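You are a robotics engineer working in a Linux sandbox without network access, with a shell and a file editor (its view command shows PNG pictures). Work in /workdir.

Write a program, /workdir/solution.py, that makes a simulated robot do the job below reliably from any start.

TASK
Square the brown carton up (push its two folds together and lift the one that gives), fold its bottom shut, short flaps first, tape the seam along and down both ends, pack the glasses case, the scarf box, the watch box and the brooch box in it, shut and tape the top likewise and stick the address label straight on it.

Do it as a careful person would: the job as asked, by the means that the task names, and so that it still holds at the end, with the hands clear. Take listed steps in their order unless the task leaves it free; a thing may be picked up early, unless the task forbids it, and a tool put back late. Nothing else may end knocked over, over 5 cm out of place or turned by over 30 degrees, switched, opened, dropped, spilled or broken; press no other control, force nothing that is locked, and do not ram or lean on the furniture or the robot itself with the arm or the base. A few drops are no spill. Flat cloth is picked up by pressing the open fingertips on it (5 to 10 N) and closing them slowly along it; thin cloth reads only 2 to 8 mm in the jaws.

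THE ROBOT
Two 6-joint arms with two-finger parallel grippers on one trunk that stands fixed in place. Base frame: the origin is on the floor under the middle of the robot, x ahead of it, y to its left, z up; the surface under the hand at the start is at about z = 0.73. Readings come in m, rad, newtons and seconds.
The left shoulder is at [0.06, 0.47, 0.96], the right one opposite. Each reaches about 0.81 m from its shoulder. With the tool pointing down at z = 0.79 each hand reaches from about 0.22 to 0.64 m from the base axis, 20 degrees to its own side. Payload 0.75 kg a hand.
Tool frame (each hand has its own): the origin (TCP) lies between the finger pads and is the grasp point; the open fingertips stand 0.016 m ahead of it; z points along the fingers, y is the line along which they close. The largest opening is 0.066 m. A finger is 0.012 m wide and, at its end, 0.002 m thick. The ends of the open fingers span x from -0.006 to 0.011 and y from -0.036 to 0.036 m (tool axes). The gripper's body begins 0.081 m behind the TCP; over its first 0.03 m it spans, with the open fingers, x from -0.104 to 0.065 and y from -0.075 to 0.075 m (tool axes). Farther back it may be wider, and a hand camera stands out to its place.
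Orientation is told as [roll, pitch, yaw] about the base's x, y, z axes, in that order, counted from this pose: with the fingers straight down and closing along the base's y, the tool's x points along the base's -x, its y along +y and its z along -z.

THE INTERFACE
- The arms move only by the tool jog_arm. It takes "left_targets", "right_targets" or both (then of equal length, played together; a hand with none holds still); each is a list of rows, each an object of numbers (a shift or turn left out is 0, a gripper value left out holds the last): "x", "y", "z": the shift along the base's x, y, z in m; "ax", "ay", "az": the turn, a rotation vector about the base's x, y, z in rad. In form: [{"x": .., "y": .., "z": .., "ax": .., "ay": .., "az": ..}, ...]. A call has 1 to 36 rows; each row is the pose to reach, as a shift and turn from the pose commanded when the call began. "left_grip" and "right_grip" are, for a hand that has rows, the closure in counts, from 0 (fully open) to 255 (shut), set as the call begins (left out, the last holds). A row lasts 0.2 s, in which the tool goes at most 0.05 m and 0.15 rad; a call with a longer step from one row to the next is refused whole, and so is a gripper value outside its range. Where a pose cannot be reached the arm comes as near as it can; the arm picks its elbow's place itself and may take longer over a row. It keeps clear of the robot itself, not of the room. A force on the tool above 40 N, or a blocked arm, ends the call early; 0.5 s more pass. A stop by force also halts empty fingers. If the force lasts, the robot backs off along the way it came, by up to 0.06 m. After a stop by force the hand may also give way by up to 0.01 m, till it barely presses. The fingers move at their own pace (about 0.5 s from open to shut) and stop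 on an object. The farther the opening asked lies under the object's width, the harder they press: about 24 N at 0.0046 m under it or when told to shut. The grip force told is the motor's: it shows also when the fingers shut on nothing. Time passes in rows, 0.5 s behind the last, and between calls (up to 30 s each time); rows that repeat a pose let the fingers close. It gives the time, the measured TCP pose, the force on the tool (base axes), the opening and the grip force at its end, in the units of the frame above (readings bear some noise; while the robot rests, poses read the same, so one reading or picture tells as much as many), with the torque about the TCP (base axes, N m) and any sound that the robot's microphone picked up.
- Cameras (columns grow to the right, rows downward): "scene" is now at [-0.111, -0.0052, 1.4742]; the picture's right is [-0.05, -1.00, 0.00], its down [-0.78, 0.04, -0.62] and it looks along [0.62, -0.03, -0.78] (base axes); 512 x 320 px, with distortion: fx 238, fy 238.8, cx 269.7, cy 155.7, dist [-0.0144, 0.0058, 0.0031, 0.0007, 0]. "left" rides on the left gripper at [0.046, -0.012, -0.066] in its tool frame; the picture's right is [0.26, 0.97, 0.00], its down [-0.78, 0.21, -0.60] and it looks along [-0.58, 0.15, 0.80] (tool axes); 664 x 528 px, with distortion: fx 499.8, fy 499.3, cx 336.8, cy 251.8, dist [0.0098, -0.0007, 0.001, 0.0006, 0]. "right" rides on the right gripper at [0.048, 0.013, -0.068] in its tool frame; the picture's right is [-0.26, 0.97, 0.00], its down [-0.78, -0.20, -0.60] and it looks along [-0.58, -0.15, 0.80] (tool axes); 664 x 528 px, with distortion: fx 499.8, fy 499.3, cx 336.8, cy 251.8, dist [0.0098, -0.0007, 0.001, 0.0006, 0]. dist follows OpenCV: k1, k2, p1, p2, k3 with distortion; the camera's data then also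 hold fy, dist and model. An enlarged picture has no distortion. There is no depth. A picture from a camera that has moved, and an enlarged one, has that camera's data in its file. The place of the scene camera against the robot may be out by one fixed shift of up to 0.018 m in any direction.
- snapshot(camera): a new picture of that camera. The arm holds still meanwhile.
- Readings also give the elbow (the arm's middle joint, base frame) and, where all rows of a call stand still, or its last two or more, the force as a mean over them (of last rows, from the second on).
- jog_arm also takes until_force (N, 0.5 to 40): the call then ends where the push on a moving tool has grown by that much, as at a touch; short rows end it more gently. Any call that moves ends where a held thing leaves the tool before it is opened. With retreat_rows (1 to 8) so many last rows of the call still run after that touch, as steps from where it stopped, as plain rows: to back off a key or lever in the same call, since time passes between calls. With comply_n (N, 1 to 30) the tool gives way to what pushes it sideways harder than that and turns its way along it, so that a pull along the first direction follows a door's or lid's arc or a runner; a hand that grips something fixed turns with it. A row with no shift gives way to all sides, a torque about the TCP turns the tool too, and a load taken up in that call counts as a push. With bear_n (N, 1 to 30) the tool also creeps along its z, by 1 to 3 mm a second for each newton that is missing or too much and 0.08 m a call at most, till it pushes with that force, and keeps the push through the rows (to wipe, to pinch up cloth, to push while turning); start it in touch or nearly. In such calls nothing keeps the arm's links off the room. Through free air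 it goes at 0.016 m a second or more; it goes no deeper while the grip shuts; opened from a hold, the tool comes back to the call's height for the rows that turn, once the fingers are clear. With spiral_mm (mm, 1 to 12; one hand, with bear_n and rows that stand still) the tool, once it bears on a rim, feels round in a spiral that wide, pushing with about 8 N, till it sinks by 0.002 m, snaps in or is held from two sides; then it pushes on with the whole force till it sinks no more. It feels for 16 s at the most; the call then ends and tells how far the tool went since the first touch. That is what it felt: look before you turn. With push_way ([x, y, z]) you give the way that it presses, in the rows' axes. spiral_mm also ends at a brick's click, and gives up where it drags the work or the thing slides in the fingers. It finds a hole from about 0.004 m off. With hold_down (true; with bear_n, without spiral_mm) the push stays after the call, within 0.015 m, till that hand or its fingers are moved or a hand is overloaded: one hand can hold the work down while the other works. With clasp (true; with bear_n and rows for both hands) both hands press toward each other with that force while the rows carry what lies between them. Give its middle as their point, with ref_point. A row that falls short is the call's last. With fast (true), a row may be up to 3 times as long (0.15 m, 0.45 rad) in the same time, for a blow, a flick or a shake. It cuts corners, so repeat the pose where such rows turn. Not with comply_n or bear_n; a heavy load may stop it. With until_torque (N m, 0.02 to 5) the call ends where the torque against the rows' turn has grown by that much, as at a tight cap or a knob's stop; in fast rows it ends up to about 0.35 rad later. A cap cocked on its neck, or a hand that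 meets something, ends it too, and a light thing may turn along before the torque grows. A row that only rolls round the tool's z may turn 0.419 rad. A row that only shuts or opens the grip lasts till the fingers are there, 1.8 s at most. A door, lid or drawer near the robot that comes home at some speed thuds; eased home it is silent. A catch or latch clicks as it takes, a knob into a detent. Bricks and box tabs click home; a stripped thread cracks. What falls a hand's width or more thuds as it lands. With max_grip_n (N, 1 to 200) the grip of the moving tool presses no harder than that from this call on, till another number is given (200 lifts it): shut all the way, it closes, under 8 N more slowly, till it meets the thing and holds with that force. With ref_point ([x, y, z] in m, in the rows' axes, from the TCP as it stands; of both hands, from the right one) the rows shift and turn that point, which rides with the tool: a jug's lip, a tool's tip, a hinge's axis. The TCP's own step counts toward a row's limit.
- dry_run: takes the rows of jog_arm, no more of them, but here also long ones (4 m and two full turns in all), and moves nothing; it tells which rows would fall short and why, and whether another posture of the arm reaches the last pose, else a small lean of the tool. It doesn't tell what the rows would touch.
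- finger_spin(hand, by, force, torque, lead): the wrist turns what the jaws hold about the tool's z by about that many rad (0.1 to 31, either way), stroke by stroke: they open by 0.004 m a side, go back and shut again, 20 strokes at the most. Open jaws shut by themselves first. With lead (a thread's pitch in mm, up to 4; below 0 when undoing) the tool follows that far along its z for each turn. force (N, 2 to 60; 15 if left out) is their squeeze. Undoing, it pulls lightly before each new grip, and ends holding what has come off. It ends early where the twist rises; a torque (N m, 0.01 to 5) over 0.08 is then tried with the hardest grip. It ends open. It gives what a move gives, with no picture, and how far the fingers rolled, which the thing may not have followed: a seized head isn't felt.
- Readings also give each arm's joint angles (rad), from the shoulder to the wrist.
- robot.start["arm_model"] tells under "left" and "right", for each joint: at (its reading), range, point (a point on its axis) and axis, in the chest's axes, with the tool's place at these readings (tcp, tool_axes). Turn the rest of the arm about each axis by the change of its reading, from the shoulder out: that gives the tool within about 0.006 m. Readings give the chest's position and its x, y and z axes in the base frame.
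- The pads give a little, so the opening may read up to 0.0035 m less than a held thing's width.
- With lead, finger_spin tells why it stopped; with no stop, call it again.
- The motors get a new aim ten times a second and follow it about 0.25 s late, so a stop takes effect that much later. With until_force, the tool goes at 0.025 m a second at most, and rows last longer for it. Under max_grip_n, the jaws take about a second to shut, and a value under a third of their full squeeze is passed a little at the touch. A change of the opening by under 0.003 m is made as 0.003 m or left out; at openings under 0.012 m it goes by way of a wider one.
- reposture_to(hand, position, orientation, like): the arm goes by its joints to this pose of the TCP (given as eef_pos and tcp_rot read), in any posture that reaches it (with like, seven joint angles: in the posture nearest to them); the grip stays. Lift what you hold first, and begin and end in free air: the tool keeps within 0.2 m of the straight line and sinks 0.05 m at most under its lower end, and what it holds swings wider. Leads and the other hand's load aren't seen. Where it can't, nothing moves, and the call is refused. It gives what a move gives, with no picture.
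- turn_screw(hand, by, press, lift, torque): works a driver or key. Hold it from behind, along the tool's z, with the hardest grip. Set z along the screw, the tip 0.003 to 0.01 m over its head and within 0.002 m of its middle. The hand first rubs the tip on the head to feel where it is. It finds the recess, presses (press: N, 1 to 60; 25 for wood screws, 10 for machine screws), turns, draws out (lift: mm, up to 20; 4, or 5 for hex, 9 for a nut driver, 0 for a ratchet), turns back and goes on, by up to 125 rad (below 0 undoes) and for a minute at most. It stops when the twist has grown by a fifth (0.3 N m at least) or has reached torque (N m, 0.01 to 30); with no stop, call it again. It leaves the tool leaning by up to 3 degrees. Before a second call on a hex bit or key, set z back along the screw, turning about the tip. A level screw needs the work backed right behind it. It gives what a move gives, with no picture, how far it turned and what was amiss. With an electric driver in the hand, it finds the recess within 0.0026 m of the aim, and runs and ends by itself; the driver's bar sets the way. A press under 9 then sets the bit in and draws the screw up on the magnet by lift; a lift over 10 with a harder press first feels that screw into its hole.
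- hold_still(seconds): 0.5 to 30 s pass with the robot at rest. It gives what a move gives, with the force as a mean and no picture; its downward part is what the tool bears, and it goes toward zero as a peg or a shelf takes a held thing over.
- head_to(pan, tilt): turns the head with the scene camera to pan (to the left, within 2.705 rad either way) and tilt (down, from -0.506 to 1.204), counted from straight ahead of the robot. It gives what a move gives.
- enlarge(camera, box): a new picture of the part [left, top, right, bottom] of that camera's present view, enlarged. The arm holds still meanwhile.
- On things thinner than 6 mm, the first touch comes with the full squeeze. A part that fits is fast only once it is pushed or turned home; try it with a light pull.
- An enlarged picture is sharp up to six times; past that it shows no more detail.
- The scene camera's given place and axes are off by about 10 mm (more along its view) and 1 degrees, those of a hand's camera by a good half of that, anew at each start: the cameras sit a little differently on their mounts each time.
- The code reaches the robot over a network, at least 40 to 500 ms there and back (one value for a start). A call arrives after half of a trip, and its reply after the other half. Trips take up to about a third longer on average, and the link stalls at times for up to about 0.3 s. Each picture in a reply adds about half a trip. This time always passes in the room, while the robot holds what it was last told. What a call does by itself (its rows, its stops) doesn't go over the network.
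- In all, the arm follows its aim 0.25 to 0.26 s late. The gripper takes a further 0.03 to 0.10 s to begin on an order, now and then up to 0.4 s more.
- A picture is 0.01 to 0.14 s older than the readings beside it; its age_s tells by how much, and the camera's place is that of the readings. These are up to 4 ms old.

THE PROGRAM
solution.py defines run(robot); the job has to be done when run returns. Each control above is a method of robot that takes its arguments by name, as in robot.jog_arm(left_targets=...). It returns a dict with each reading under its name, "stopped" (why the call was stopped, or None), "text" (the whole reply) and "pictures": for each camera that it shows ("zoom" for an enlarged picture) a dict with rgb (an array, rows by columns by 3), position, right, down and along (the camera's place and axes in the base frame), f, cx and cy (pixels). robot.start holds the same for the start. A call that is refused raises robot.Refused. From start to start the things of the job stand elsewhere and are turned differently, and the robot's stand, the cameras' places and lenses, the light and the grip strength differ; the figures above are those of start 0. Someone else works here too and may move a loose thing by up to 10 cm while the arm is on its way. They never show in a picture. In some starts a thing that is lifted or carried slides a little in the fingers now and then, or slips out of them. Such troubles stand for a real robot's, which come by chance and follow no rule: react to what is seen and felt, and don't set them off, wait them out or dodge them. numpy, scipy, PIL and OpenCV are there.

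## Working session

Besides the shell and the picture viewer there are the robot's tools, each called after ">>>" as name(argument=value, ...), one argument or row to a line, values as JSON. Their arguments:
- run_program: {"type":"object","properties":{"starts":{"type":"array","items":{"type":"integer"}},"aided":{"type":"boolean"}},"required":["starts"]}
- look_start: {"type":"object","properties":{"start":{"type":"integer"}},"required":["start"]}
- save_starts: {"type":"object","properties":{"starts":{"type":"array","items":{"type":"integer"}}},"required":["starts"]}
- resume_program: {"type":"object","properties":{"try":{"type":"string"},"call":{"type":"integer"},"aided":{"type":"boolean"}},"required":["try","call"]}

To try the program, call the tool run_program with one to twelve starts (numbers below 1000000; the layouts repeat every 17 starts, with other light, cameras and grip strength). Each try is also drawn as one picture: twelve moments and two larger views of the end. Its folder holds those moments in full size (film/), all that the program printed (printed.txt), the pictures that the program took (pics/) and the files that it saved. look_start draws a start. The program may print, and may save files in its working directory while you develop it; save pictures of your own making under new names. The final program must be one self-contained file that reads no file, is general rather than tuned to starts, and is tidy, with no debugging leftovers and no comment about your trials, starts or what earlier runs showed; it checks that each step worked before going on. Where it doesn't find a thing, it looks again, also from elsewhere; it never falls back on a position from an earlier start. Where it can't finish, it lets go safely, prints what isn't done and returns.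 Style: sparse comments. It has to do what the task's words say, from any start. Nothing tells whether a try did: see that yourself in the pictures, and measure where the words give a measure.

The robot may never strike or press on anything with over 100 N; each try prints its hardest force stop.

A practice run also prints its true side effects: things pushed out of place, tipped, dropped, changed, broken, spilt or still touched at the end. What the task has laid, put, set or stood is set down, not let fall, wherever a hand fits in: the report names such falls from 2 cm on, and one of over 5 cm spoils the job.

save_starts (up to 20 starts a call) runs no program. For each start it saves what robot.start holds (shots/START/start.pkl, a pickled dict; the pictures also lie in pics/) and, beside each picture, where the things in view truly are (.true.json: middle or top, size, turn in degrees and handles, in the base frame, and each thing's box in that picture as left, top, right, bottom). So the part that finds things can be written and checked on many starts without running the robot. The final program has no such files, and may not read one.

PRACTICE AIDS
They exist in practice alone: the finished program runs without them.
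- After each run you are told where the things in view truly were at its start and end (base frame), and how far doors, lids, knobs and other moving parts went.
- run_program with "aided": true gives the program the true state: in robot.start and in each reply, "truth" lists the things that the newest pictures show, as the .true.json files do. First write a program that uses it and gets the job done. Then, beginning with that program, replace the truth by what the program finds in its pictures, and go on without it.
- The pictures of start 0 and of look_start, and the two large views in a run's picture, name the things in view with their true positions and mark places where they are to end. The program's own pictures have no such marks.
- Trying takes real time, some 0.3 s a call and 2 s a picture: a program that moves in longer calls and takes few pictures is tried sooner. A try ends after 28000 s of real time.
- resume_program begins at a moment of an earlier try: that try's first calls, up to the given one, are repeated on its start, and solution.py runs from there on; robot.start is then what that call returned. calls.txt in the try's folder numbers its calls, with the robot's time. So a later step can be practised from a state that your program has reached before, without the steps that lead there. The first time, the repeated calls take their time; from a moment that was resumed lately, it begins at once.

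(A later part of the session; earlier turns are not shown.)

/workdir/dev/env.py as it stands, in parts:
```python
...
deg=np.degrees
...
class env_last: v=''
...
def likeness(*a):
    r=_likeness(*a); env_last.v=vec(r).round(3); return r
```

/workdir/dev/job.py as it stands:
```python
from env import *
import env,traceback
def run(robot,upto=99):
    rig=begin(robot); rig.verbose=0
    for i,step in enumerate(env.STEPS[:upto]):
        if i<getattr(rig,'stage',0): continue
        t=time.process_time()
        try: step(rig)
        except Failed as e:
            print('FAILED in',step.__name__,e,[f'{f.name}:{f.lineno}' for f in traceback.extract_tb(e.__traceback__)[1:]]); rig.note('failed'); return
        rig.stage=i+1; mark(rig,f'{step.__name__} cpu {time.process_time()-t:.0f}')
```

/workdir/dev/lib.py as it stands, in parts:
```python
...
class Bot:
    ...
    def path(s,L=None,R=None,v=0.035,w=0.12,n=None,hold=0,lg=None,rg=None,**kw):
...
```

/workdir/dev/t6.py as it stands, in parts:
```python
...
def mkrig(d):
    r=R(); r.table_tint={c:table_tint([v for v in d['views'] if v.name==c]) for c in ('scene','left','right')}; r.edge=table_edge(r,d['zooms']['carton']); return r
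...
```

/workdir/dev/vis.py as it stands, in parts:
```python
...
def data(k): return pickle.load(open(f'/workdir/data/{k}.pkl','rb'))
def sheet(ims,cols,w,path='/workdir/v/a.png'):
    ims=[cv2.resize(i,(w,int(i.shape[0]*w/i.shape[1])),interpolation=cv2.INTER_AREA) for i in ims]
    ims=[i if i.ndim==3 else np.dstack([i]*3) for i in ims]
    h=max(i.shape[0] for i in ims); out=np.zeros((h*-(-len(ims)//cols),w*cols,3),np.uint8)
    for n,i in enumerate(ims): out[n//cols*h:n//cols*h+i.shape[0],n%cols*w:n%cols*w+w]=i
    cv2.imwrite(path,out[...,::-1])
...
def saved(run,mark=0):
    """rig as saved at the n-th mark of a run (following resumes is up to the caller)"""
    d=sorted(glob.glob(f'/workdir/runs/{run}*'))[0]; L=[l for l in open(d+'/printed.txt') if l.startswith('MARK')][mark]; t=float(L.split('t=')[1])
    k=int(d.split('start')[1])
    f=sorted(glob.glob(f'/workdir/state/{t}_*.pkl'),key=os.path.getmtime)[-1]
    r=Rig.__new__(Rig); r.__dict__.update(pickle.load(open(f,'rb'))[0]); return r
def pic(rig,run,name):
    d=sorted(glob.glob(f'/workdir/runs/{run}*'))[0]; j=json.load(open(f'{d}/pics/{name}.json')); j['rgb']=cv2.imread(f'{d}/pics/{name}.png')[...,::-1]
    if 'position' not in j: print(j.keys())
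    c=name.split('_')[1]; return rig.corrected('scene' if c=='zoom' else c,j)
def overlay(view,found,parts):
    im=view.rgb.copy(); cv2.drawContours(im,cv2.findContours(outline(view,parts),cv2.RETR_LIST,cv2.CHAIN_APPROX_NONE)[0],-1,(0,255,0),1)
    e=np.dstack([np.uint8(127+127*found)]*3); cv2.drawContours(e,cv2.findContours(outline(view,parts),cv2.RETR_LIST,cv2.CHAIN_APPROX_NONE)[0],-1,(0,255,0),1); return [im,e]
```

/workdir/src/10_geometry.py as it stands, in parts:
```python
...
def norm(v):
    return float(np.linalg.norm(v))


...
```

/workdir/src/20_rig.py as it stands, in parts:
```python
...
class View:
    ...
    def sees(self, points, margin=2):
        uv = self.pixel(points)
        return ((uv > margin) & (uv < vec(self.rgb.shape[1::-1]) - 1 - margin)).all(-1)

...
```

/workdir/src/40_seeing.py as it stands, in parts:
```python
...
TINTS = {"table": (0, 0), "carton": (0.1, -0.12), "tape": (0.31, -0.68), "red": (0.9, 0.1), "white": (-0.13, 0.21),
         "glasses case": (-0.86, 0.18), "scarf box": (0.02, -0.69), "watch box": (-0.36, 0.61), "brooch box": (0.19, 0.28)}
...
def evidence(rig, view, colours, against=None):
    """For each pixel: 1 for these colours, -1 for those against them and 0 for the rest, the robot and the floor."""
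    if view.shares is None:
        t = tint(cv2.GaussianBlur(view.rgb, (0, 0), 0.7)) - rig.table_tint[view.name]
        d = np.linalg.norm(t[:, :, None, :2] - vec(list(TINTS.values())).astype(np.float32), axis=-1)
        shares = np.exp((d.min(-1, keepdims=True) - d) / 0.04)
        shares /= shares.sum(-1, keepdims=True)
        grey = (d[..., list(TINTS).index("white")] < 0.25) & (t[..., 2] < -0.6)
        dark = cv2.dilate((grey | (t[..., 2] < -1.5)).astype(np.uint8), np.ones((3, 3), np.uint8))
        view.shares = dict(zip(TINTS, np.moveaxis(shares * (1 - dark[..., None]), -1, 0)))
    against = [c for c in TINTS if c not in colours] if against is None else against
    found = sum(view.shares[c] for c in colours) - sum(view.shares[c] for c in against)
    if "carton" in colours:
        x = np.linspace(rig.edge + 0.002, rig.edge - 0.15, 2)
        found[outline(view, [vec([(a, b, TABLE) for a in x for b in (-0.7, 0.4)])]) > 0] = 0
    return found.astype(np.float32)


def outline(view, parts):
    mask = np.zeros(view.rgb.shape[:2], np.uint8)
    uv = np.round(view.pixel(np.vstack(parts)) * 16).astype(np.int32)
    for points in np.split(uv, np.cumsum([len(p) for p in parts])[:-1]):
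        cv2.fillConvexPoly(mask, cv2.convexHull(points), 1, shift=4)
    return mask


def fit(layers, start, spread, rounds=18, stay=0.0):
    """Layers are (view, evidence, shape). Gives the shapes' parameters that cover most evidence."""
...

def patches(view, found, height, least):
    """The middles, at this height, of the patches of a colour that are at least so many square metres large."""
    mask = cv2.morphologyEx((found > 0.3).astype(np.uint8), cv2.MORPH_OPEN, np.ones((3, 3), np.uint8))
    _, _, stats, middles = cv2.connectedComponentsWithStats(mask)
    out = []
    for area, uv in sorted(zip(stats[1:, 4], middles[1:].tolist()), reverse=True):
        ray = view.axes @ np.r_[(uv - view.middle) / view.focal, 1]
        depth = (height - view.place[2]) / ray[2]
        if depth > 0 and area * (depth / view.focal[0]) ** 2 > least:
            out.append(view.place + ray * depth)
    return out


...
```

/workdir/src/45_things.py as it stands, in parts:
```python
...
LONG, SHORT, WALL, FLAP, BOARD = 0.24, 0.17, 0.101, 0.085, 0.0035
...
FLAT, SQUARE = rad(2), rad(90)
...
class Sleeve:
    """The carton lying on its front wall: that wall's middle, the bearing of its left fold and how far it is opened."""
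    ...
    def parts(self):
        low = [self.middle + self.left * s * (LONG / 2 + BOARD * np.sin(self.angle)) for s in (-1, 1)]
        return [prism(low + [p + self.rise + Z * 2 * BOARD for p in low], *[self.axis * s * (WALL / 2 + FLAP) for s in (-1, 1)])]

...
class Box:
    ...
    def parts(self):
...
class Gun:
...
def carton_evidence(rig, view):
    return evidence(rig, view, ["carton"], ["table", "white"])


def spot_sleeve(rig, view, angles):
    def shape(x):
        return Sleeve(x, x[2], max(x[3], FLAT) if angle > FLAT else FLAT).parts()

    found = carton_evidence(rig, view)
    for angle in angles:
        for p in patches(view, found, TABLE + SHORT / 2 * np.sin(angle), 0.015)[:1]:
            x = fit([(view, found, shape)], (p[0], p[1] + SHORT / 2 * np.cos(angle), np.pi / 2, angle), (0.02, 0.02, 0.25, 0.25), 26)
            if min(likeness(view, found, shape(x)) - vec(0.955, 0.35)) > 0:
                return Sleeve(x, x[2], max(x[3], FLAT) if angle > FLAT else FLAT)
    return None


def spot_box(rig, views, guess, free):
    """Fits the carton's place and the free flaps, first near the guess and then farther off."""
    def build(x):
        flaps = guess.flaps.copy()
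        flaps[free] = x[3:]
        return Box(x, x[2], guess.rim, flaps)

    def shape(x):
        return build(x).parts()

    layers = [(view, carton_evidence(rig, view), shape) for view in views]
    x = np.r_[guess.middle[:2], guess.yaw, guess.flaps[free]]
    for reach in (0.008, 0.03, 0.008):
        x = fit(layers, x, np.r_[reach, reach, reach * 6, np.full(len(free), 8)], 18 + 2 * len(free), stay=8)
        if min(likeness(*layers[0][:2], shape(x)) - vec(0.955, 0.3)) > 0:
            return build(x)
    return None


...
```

View /workdir/v/a.png

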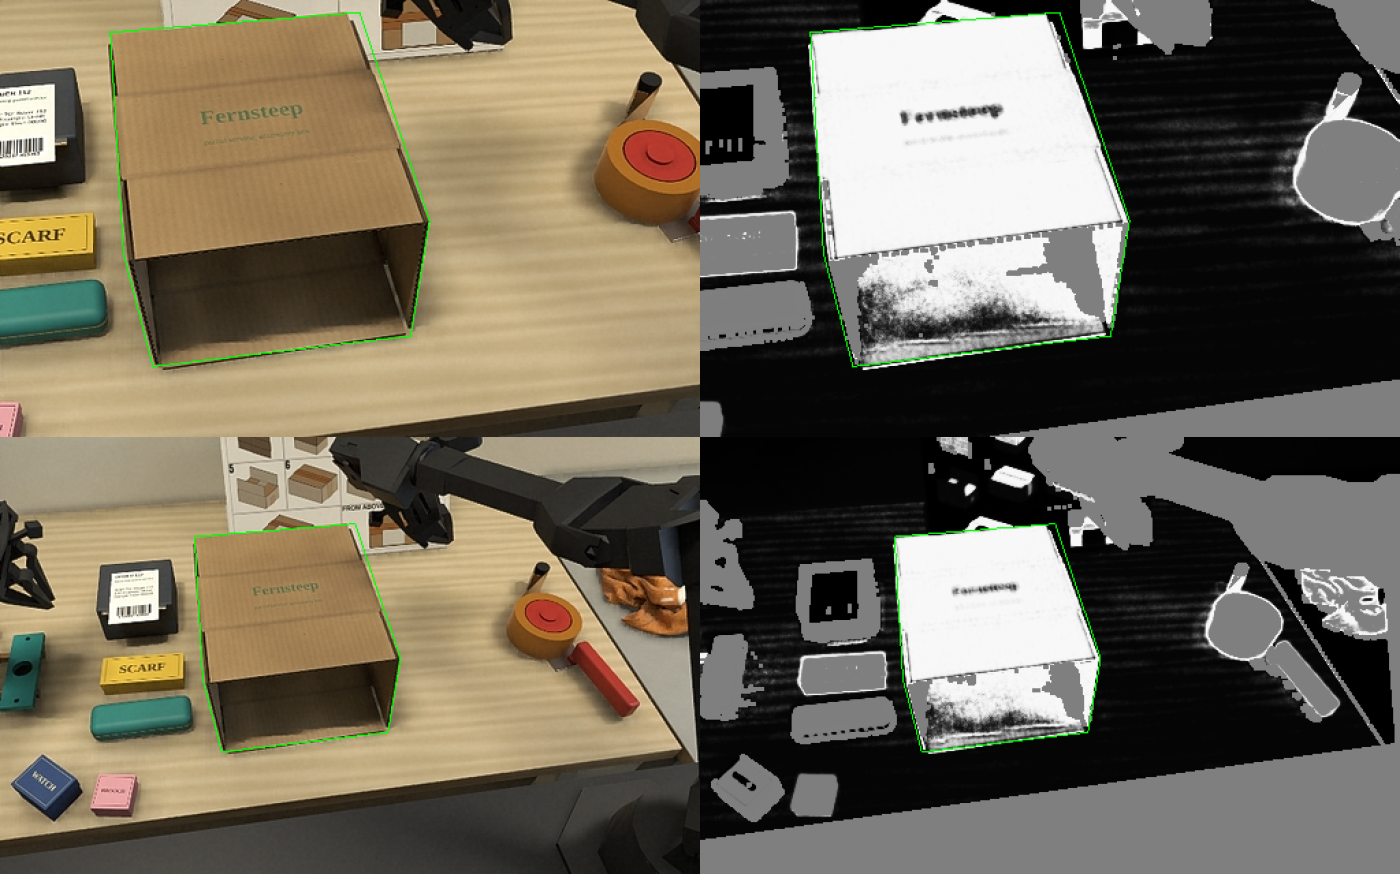

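```bash
cd /workdir && python3 - <<'E'
import re
p='src/40_seeing.py'; s=open(p).read()
s=s.replace('''        view.shares = dict(zip(TINTS, np.moveaxis(shares * (1 - dark[..., None]), -1, 0)))
''','''        view.shares = dict(zip(TINTS, np.moveaxis(shares * (1 - dark[..., None]), -1, 0)))
        for pale in ("table", "white"):
            view.shares[pale] *= np.clip((t[..., 2] + 0.8) / 0.25, 0, 1)
''')
open(p,'w').write(s)
E
cat > /tmp/a.py <<'E'
import sys; sys.path.insert(0,'/workdir/dev')
from vis import *
r=saved('072_start1'); ims=[]
for n in ('146_zoom','147_zoom'):
    v=pic(r,'072_start1',n); f=carton_evidence(r,v)
    s=spot_sleeve(r,v,[SQUARE]); print(s and (s.middle,deg(s.yaw),deg(s.angle)),env_last.v)
    ims+=overlay(v,f,s.parts())
sheet(ims,2,600)
E
python3 /tmp/a.py; grep -n "miss\|fit" runs/068_start*/printed.txt | head -40
```

```text
None [0.949 0.784]
runs/068_start1/printed.txt:1:   fit [ 0.434 -0.142] 89 2 [0.974 0.906]
runs/068_start1/printed.txt:2:   fit [ 0.434 -0.142] 89 2 [0.977 0.907]
runs/068_start1/printed.txt:4:   fit [ 0.434 -0.142] 89 2 [0.977 0.905]
runs/068_start1/printed.txt:7:   fit [ 0.439 -0.131] 92 2 [0.978 0.909]
runs/068_start1/printed.txt:9:   fit [ 0.439 -0.131] 93 2 [0.972 0.815]
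runs/068_start1/printed.txt:11:   fit [ 0.467 -0.146] 94 2 [0.971 0.836]
runs/068_start1/printed.txt:13:   fit [ 0.466 -0.145] 93 2 [0.976 0.908]
runs/068_start1/printed.txt:16:   fit [ 0.448 -0.143] 102 2 [0.971 0.913]
runs/068_start1/printed.txt:18:   fit [ 0.448 -0.142] 103 2 [0.973 0.906]
runs/068_start1/printed.txt:21:   [101] miss carton #1 [0.9   0.912]
runs/068_start1/printed.txt:22:   [102] miss carton #2 [0.906 0.905]
runs/068_start1/printed.txt:23:   [104] miss carton #3 [0.903 0.916]
runs/068_start1/printed.txt:24:   [105] miss carton #4 [0.906 0.914]
runs/068_start1/printed.txt:25:   [108] miss carton #5 [0.933 0.425]
runs/068_start1/printed.txt:26:   [111] miss carton #6 [0.853 0.493]
runs/068_start13/printed.txt:1:   fit [ 0.481 -0.192] 104 2 [0.972 0.925]
runs/068_start13/printed.txt:2:   [44] miss address label #1 [0.954 0.5  ]
runs/068_start13/printed.txt:3:   fit [ 0.483 -0.193] 104 2 [0.975 0.925]
runs/068_start13/printed.txt:5:   fit [ 0.483 -0.193] 104 2 [0.978 0.838]
runs/068_start13/printed.txt:7:   fit [ 0.485 -0.177] 104 2 [0.977 0.838]
runs/068_start13/printed.txt:9:   fit [ 0.485 -0.178] 104 2 [0.98  0.843]
runs/068_start13/printed.txt:11:   fit [ 0.47  -0.173] 104 2 [0.98  0.844]
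runs/068_start13/printed.txt:13:   fit [ 0.47  -0.172] 104 2 [0.979 0.914]
runs/068_start13/printed.txt:16:   fit [ 0.469 -0.171] 104 2 [0.98  0.925]
runs/068_start13/printed.txt:18:   fit [ 0.469 -0.171] 104 2 [0.981 0.909]
runs/068_start13/printed.txt:21:   fit [ 0.468 -0.171] 104 2 [0.98  0.924]
runs/068_start13/printed.txt:23:   fit [ 0.467 -0.17 ] 104 2 [0.98  0.911]
runs/068_start13/printed.txt:26:   fit [ 0.466 -0.169] 104 2 [0.981 0.925]
runs/068_start13/printed.txt:28:   fit [ 0.465 -0.167] 104 2 [0.981 0.913]
runs/068_start13/printed.txt:31:   fit [ 0.464 -0.165] 104 2 [0.983 0.924]
runs/068_start13/printed.txt:33:   fit [ 0.464 -0.164] 104 2 [0.982 0.911]
runs/068_start13/printed.txt:36:   [142] miss carton #1 [0.95  0.916]
runs/068_start13/printed.txt:37:   [143] miss carton #2 [0.954 0.915]
runs/068_start13/printed.txt:38:   [144] miss carton #3 [0.951 0.913]
runs/068_start13/printed.txt:39:   [145] miss carton #4 [0.952 0.915]
runs/068_start13/printed.txt:40:   [148] miss carton #5 [0.969 0.151]
runs/068_start13/printed.txt:41:   [151] miss carton #6 [0.934 0.31 ]
runs/068_start7/printed.txt:1:   fit [ 0.305 -0.181] 104 2 [0.986 0.543]
runs/068_start7/printed.txt:2:   [42] miss watch box #1 [0.89 0.54]
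runs/068_start7/printed.txt:3:   fit [ 0.305 -0.181] 104 2 [0.985 0.659]Traceback (most recent call last):
  File "/tmp/a.py", line 7, in <module>
    ims+=overlay(v,f,s.parts())
                     ^^^^^^^
AttributeError: 'NoneType' object has no attribute 'parts'
```

View /workdir/v/a.png

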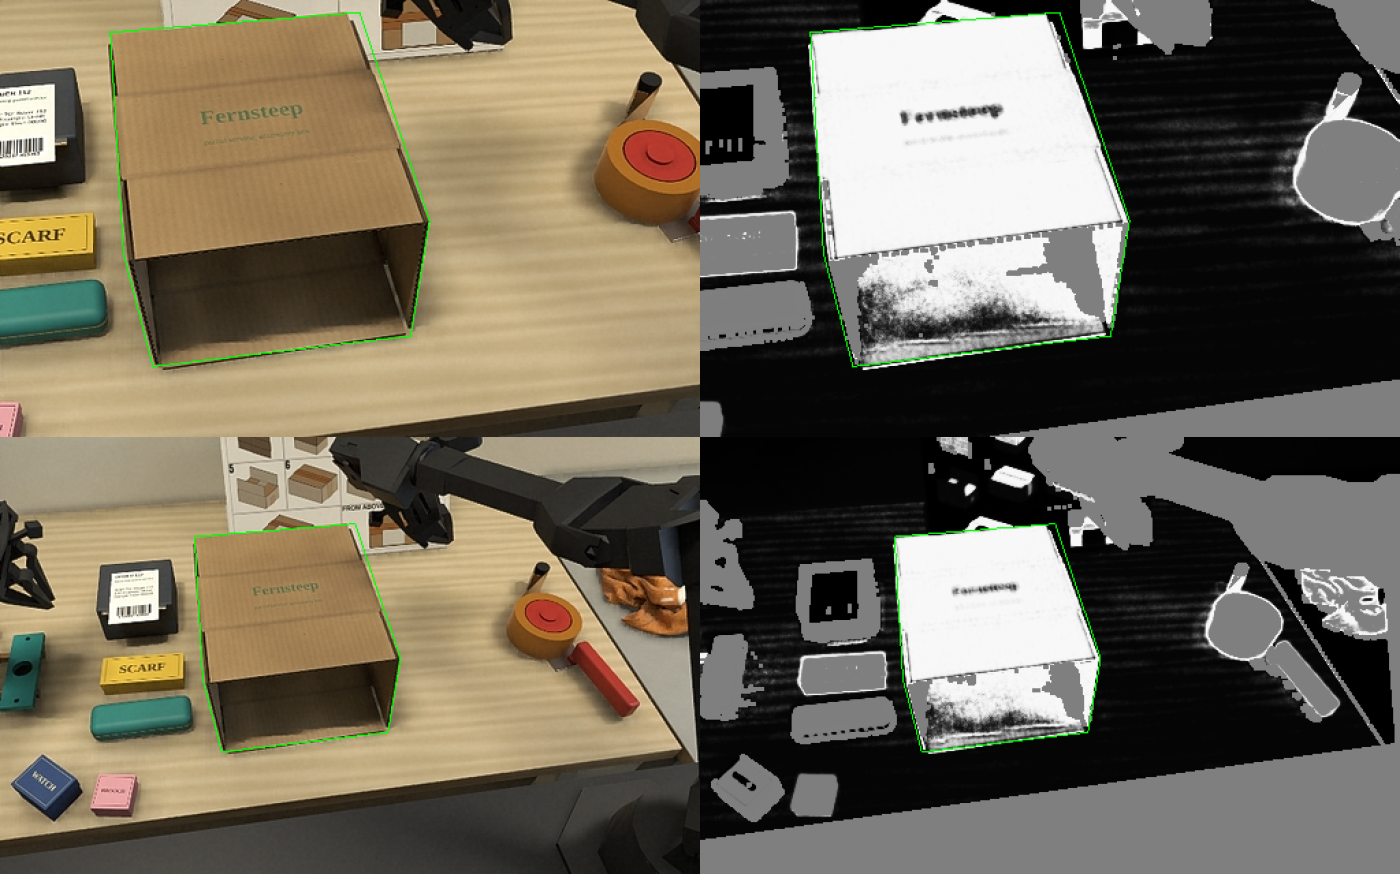

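```bash
cd /workdir && python3 - <<'E'
p='src/40_seeing.py'; s=open(p).read()
s=s.replace('''def patches(view''','''def edge_match(view, found, parts):
    """Which share of an outline has the colour just inside and not just outside, and which share of it can be judged."""
    pixels = view.focal[0] / norm(np.vstack(parts).mean(0) - view.place)
    inside = outline(view, parts)
    depth = (cv2.distanceTransform(inside, cv2.DIST_L2, 3) - cv2.distanceTransform(1 - inside, cv2.DIST_L2, 3)) / pixels
    votes = (found * np.sign(depth))[(abs(depth) > 0.003) & (abs(depth) < 0.012)]
    return votes.clip(0).sum() / (abs(votes).sum() + 1), abs(votes).sum() / (len(votes) + 1) * view.sees(np.vstack(parts), 0).mean()


def patches(view''')
open(p,'w').write(s)
p='src/45_things.py'; s=open(p).read()
a=s.index('def spot_sleeve'); b=s.index('def spot_box')
s=s[:a]+'''def spot_sleeve(rig, view, angles):
    """Fits the lying carton, flat or beginning at these angles, and takes the best fit."""
    def build(x):
        return Sleeve(x, x[2], max(x[3], FLAT) if angle > FLAT else FLAT)

    found, best, score = carton_evidence(rig, view), None, 0.86
    for angle in angles:
        for p in patches(view, found, TABLE + SHORT / 2 * np.sin(angle), 0.015)[:1]:
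            sleeve = build(fit([(view, found, lambda x: build(x).parts())],
                               (p[0], p[1] + SHORT / 2 * np.cos(angle), np.pi / 2, angle), (0.02, 0.02, 0.25, 0.25), 26))
            match, seen = edge_match(view, found, sleeve.parts())
            if match > score and seen > 0.3:
                best, score = sleeve, match + 0.01
        if score > 0.975:
            break
    return best


'''+s[b:]
s=s.replace("if min(likeness(*layers[0][:2], shape(x)) - vec(0.955, 0.3)) > 0:","if min(edge_match(*layers[0][:2], shape(x)) - vec(0.88, 0.3)) > 0:")
open(p,'w').write(s)
open('dev/env.py','a').write('''_edge_match=edge_match
def edge_match(*a):
    r=_edge_match(*a); env_last.v=vec(r).round(3); env_last.all.append(env_last.v[0]); return r
env_last.all=[]
''')
E
cat > /tmp/a.py <<'E'
import sys; sys.path.insert(0,'/workdir/dev')
from vis import *
ims=[]
for run,names in (('072_start1',('146_zoom','147_zoom')),('068_start1',('101_zoom','104_zoom')),('068_start13',('142_zoom','144_zoom'))):
  r=saved(run)
  for n in names:
    v=pic(r,run,n); f=carton_evidence(r,v); env_last.all=[]; t=time.time()
    s=spot_sleeve(r,v,[FLAT,rad(15),rad(45),SQUARE]); print(run,n,s and (s.middle,deg(s.yaw).round(),deg(s.angle).round()),vec(env_last.all),env_last.v,time.time()-t)
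    if s: ims+=overlay(v,f,s.parts())[:1]
from t6 import mkrig
for k in range(16):
    d=data(k); r=mkrig(d); env_last.all=[]; v=d['zooms']['carton']; v.shares=None; s=spot_sleeve(r,v,[FLAT,rad(15),SQUARE]); print(k,s and (s.middle,deg(s.yaw).round(),deg(s.angle).round()),vec(env_last.all),env_last.v)
sheet(ims,3,500)
E
python3 /tmp/a.py
```

```text
072_start1 146_zoom (array([ 0.47 , -0.123,  0.73 ]), np.float64(91.0), np.float64(94.0)) [0.588 0.926 0.926 0.925] [0.925 0.791] 0.6579599380493164
072_start1 147_zoom (array([ 0.471, -0.123,  0.73 ]), np.float64(91.0), np.float64(94.0)) [0.575 0.921 0.897 0.921] [0.921 0.795] 0.6244673728942871Traceback (most recent call last):
  File "/tmp/a.py", line 7, in <module>
    v=pic(r,run,n); f=carton_evidence(r,v); env_last.all=[]; t=time.time()
  File "/workdir/dev/vis.py", line 19, in pic
    d=sorted(glob.glob(f'/workdir/runs/{run}*'))[0]; j=json.load(open(f'{d}/pics/{name}.json')); j['rgb']=cv2.imread(f'{d}/pics/{name}.png')[...,::-1]
                                                                 ~~~~^^^^^^^^^^^^^^^^^^^^^^^^^
FileNotFoundError: [Errno 2] No such file or directory: '/workdir/runs/068_start1/pics/101_zoom.json'
```

```bash
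cd /workdir && ls runs/068_start1/pics | tail -16 | tr '\n' ' '; ls runs/068_start13/pics | tail -16 | tr '\n' ' '; df -h /workdir | tail -1; du -sh runs state data
```

```text
122_zoom.json 122_zoom.png 126_zoom.json 126_zoom.png 127_zoom.json 127_zoom.png 129_zoom.json 129_zoom.png 130_zoom.json 130_zoom.png 133_left.json 133_left.png 137_right.json 137_right.png 139_zoom.json 139_zoom.png 159_zoom.json 159_zoom.png 168_zoom.json 168_zoom.png 169_zoom.json 169_zoom.png 170_zoom.json 170_zoom.png 171_zoom.json 171_zoom.png 174_left.json 174_left.png 177_right.json 177_right.png 179_zoom.json 179_zoom.png /dev/vda        252G  2.6G   79G   4% /
826M	runs
7.4M	state
255M	data
```

```bash
cd /workdir && sed -i "s/'101_zoom','104_zoom'/'126_zoom','129_zoom'/; s/'142_zoom','144_zoom'/'168_zoom','170_zoom'/" /tmp/a.py && python3 /tmp/a.py | sed 's/np.float64//g'
```

```text
072_start1 146_zoom (array([ 0.47 , -0.123,  0.73 ]), (91.0), (94.0)) [0.588 0.926 0.926 0.925] [0.925 0.791] 0.6927895545959473
072_start1 147_zoom (array([ 0.471, -0.123,  0.73 ]), (91.0), (94.0)) [0.575 0.921 0.897 0.921] [0.921 0.795] 0.6623241901397705
068_start1 126_zoom None [0.722 0.852 0.852 0.846] [0.846 0.628] 0.7006485462188721
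068_start1 129_zoom None [0.727 0.834 0.84  0.84 ] [0.84  0.637] 0.6720170974731445
068_start13 168_zoom (array([ 0.476, -0.149,  0.73 ]), (99.0), (2.0)) [0.894 0.894 0.894 0.893] [0.893 0.771] 0.6865167617797852
068_start13 170_zoom (array([ 0.475, -0.148,  0.73 ]), (99.0), (2.0)) [0.889 0.889 0.886 0.886] [0.886 0.759] 0.6624429225921631
0 (array([ 0.35 , -0.173,  0.73 ]), (101.0), (2.0)) [0.99] [0.99  0.692]
1 (array([ 0.434, -0.142,  0.73 ]), (89.0), (2.0)) [0.962 0.962 0.646] [0.646 0.872]
2 (array([ 0.448, -0.082,  0.73 ]), (97.0), (2.0)) [0.966] [0.966 0.778]
3 (array([ 0.481, -0.144,  0.73 ]), (89.0), (2.0)) [0.979] [0.979 0.875]
4 (array([ 0.376, -0.094,  0.73 ]), (85.0), (2.0)) [0.978] [0.978 0.59 ]
5 (array([ 0.491, -0.143,  0.73 ]), (90.0), (2.0)) [0.994] [0.994 0.878]
6 (array([ 0.494, -0.14 ,  0.73 ]), (91.0), (2.0)) [0.97] [0.97  0.845]
7 (array([ 0.305, -0.181,  0.73 ]), (104.0), (2.0)) [0.986] [0.986 0.421]
8 (array([ 0.484, -0.143,  0.73 ]), (90.0), (2.0)) [0.971] [0.971 0.843]
9 (array([ 0.415, -0.102,  0.73 ]), (117.0), (2.0)) [0.972] [0.972 0.848]
10 (array([ 0.471, -0.124,  0.73 ]), (92.0), (2.0)) [0.966] [0.966 0.85 ]
11 (array([ 0.484, -0.155,  0.73 ]), (88.0), (2.0)) [0.97] [0.97  0.859]
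12 (array([ 0.532, -0.184,  0.73 ]), (88.0), (2.0)) [0.981] [0.981 0.846]
13 (array([ 0.482, -0.193,  0.73 ]), (104.0), (2.0)) [0.977] [0.977 0.854]
14 (array([ 0.442, -0.091,  0.73 ]), (88.0), (2.0)) [0.989] [0.989 0.858]
15 (array([ 0.483, -0.148,  0.73 ]), (89.0), (2.0)) [0.962 0.962 0.643] [0.643 0.84 ]
```

View /workdir/v/a.png

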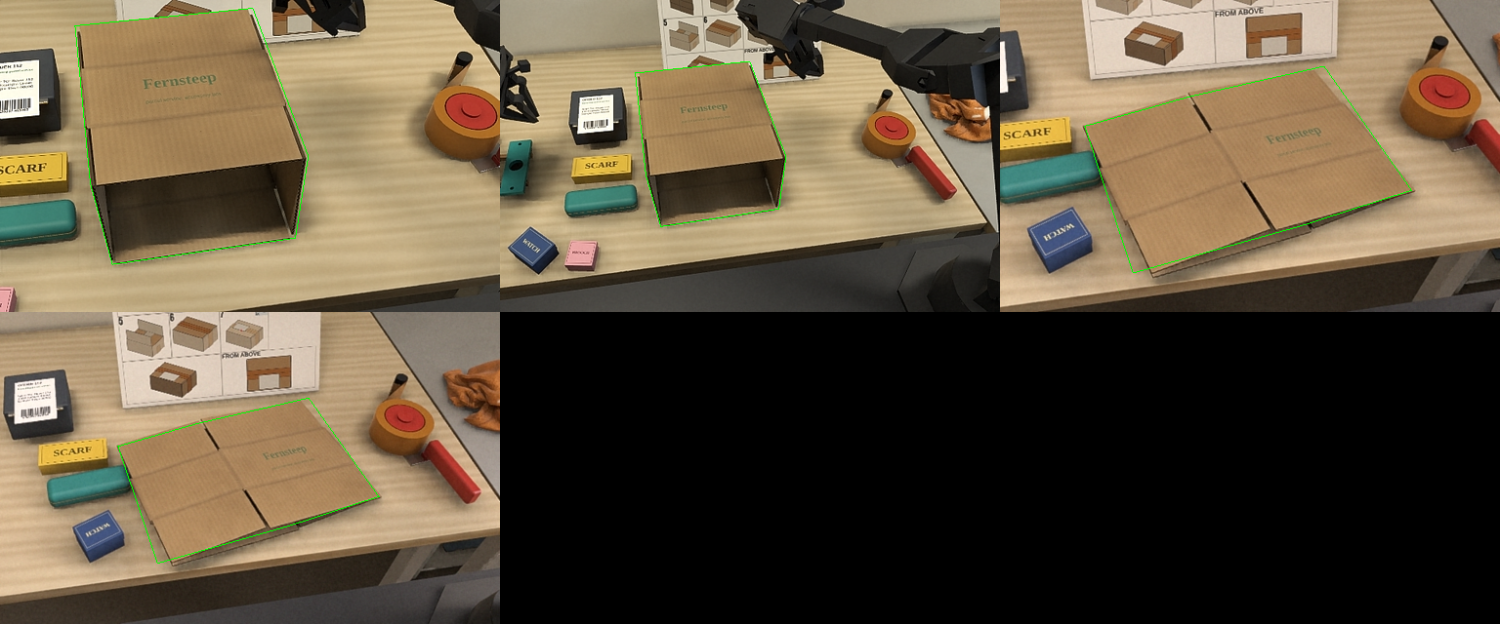

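```bash
cd /workdir && sed -i 's/found, best, score = carton_evidence(rig, view), None, 0.86/found, best, score = carton_evidence(rig, view), None, 0.84/' src/45_things.py && cat > dev/step.py <<'E'
import job
def run(robot): job.run(robot,5)
E
```

```text
(no output)
```

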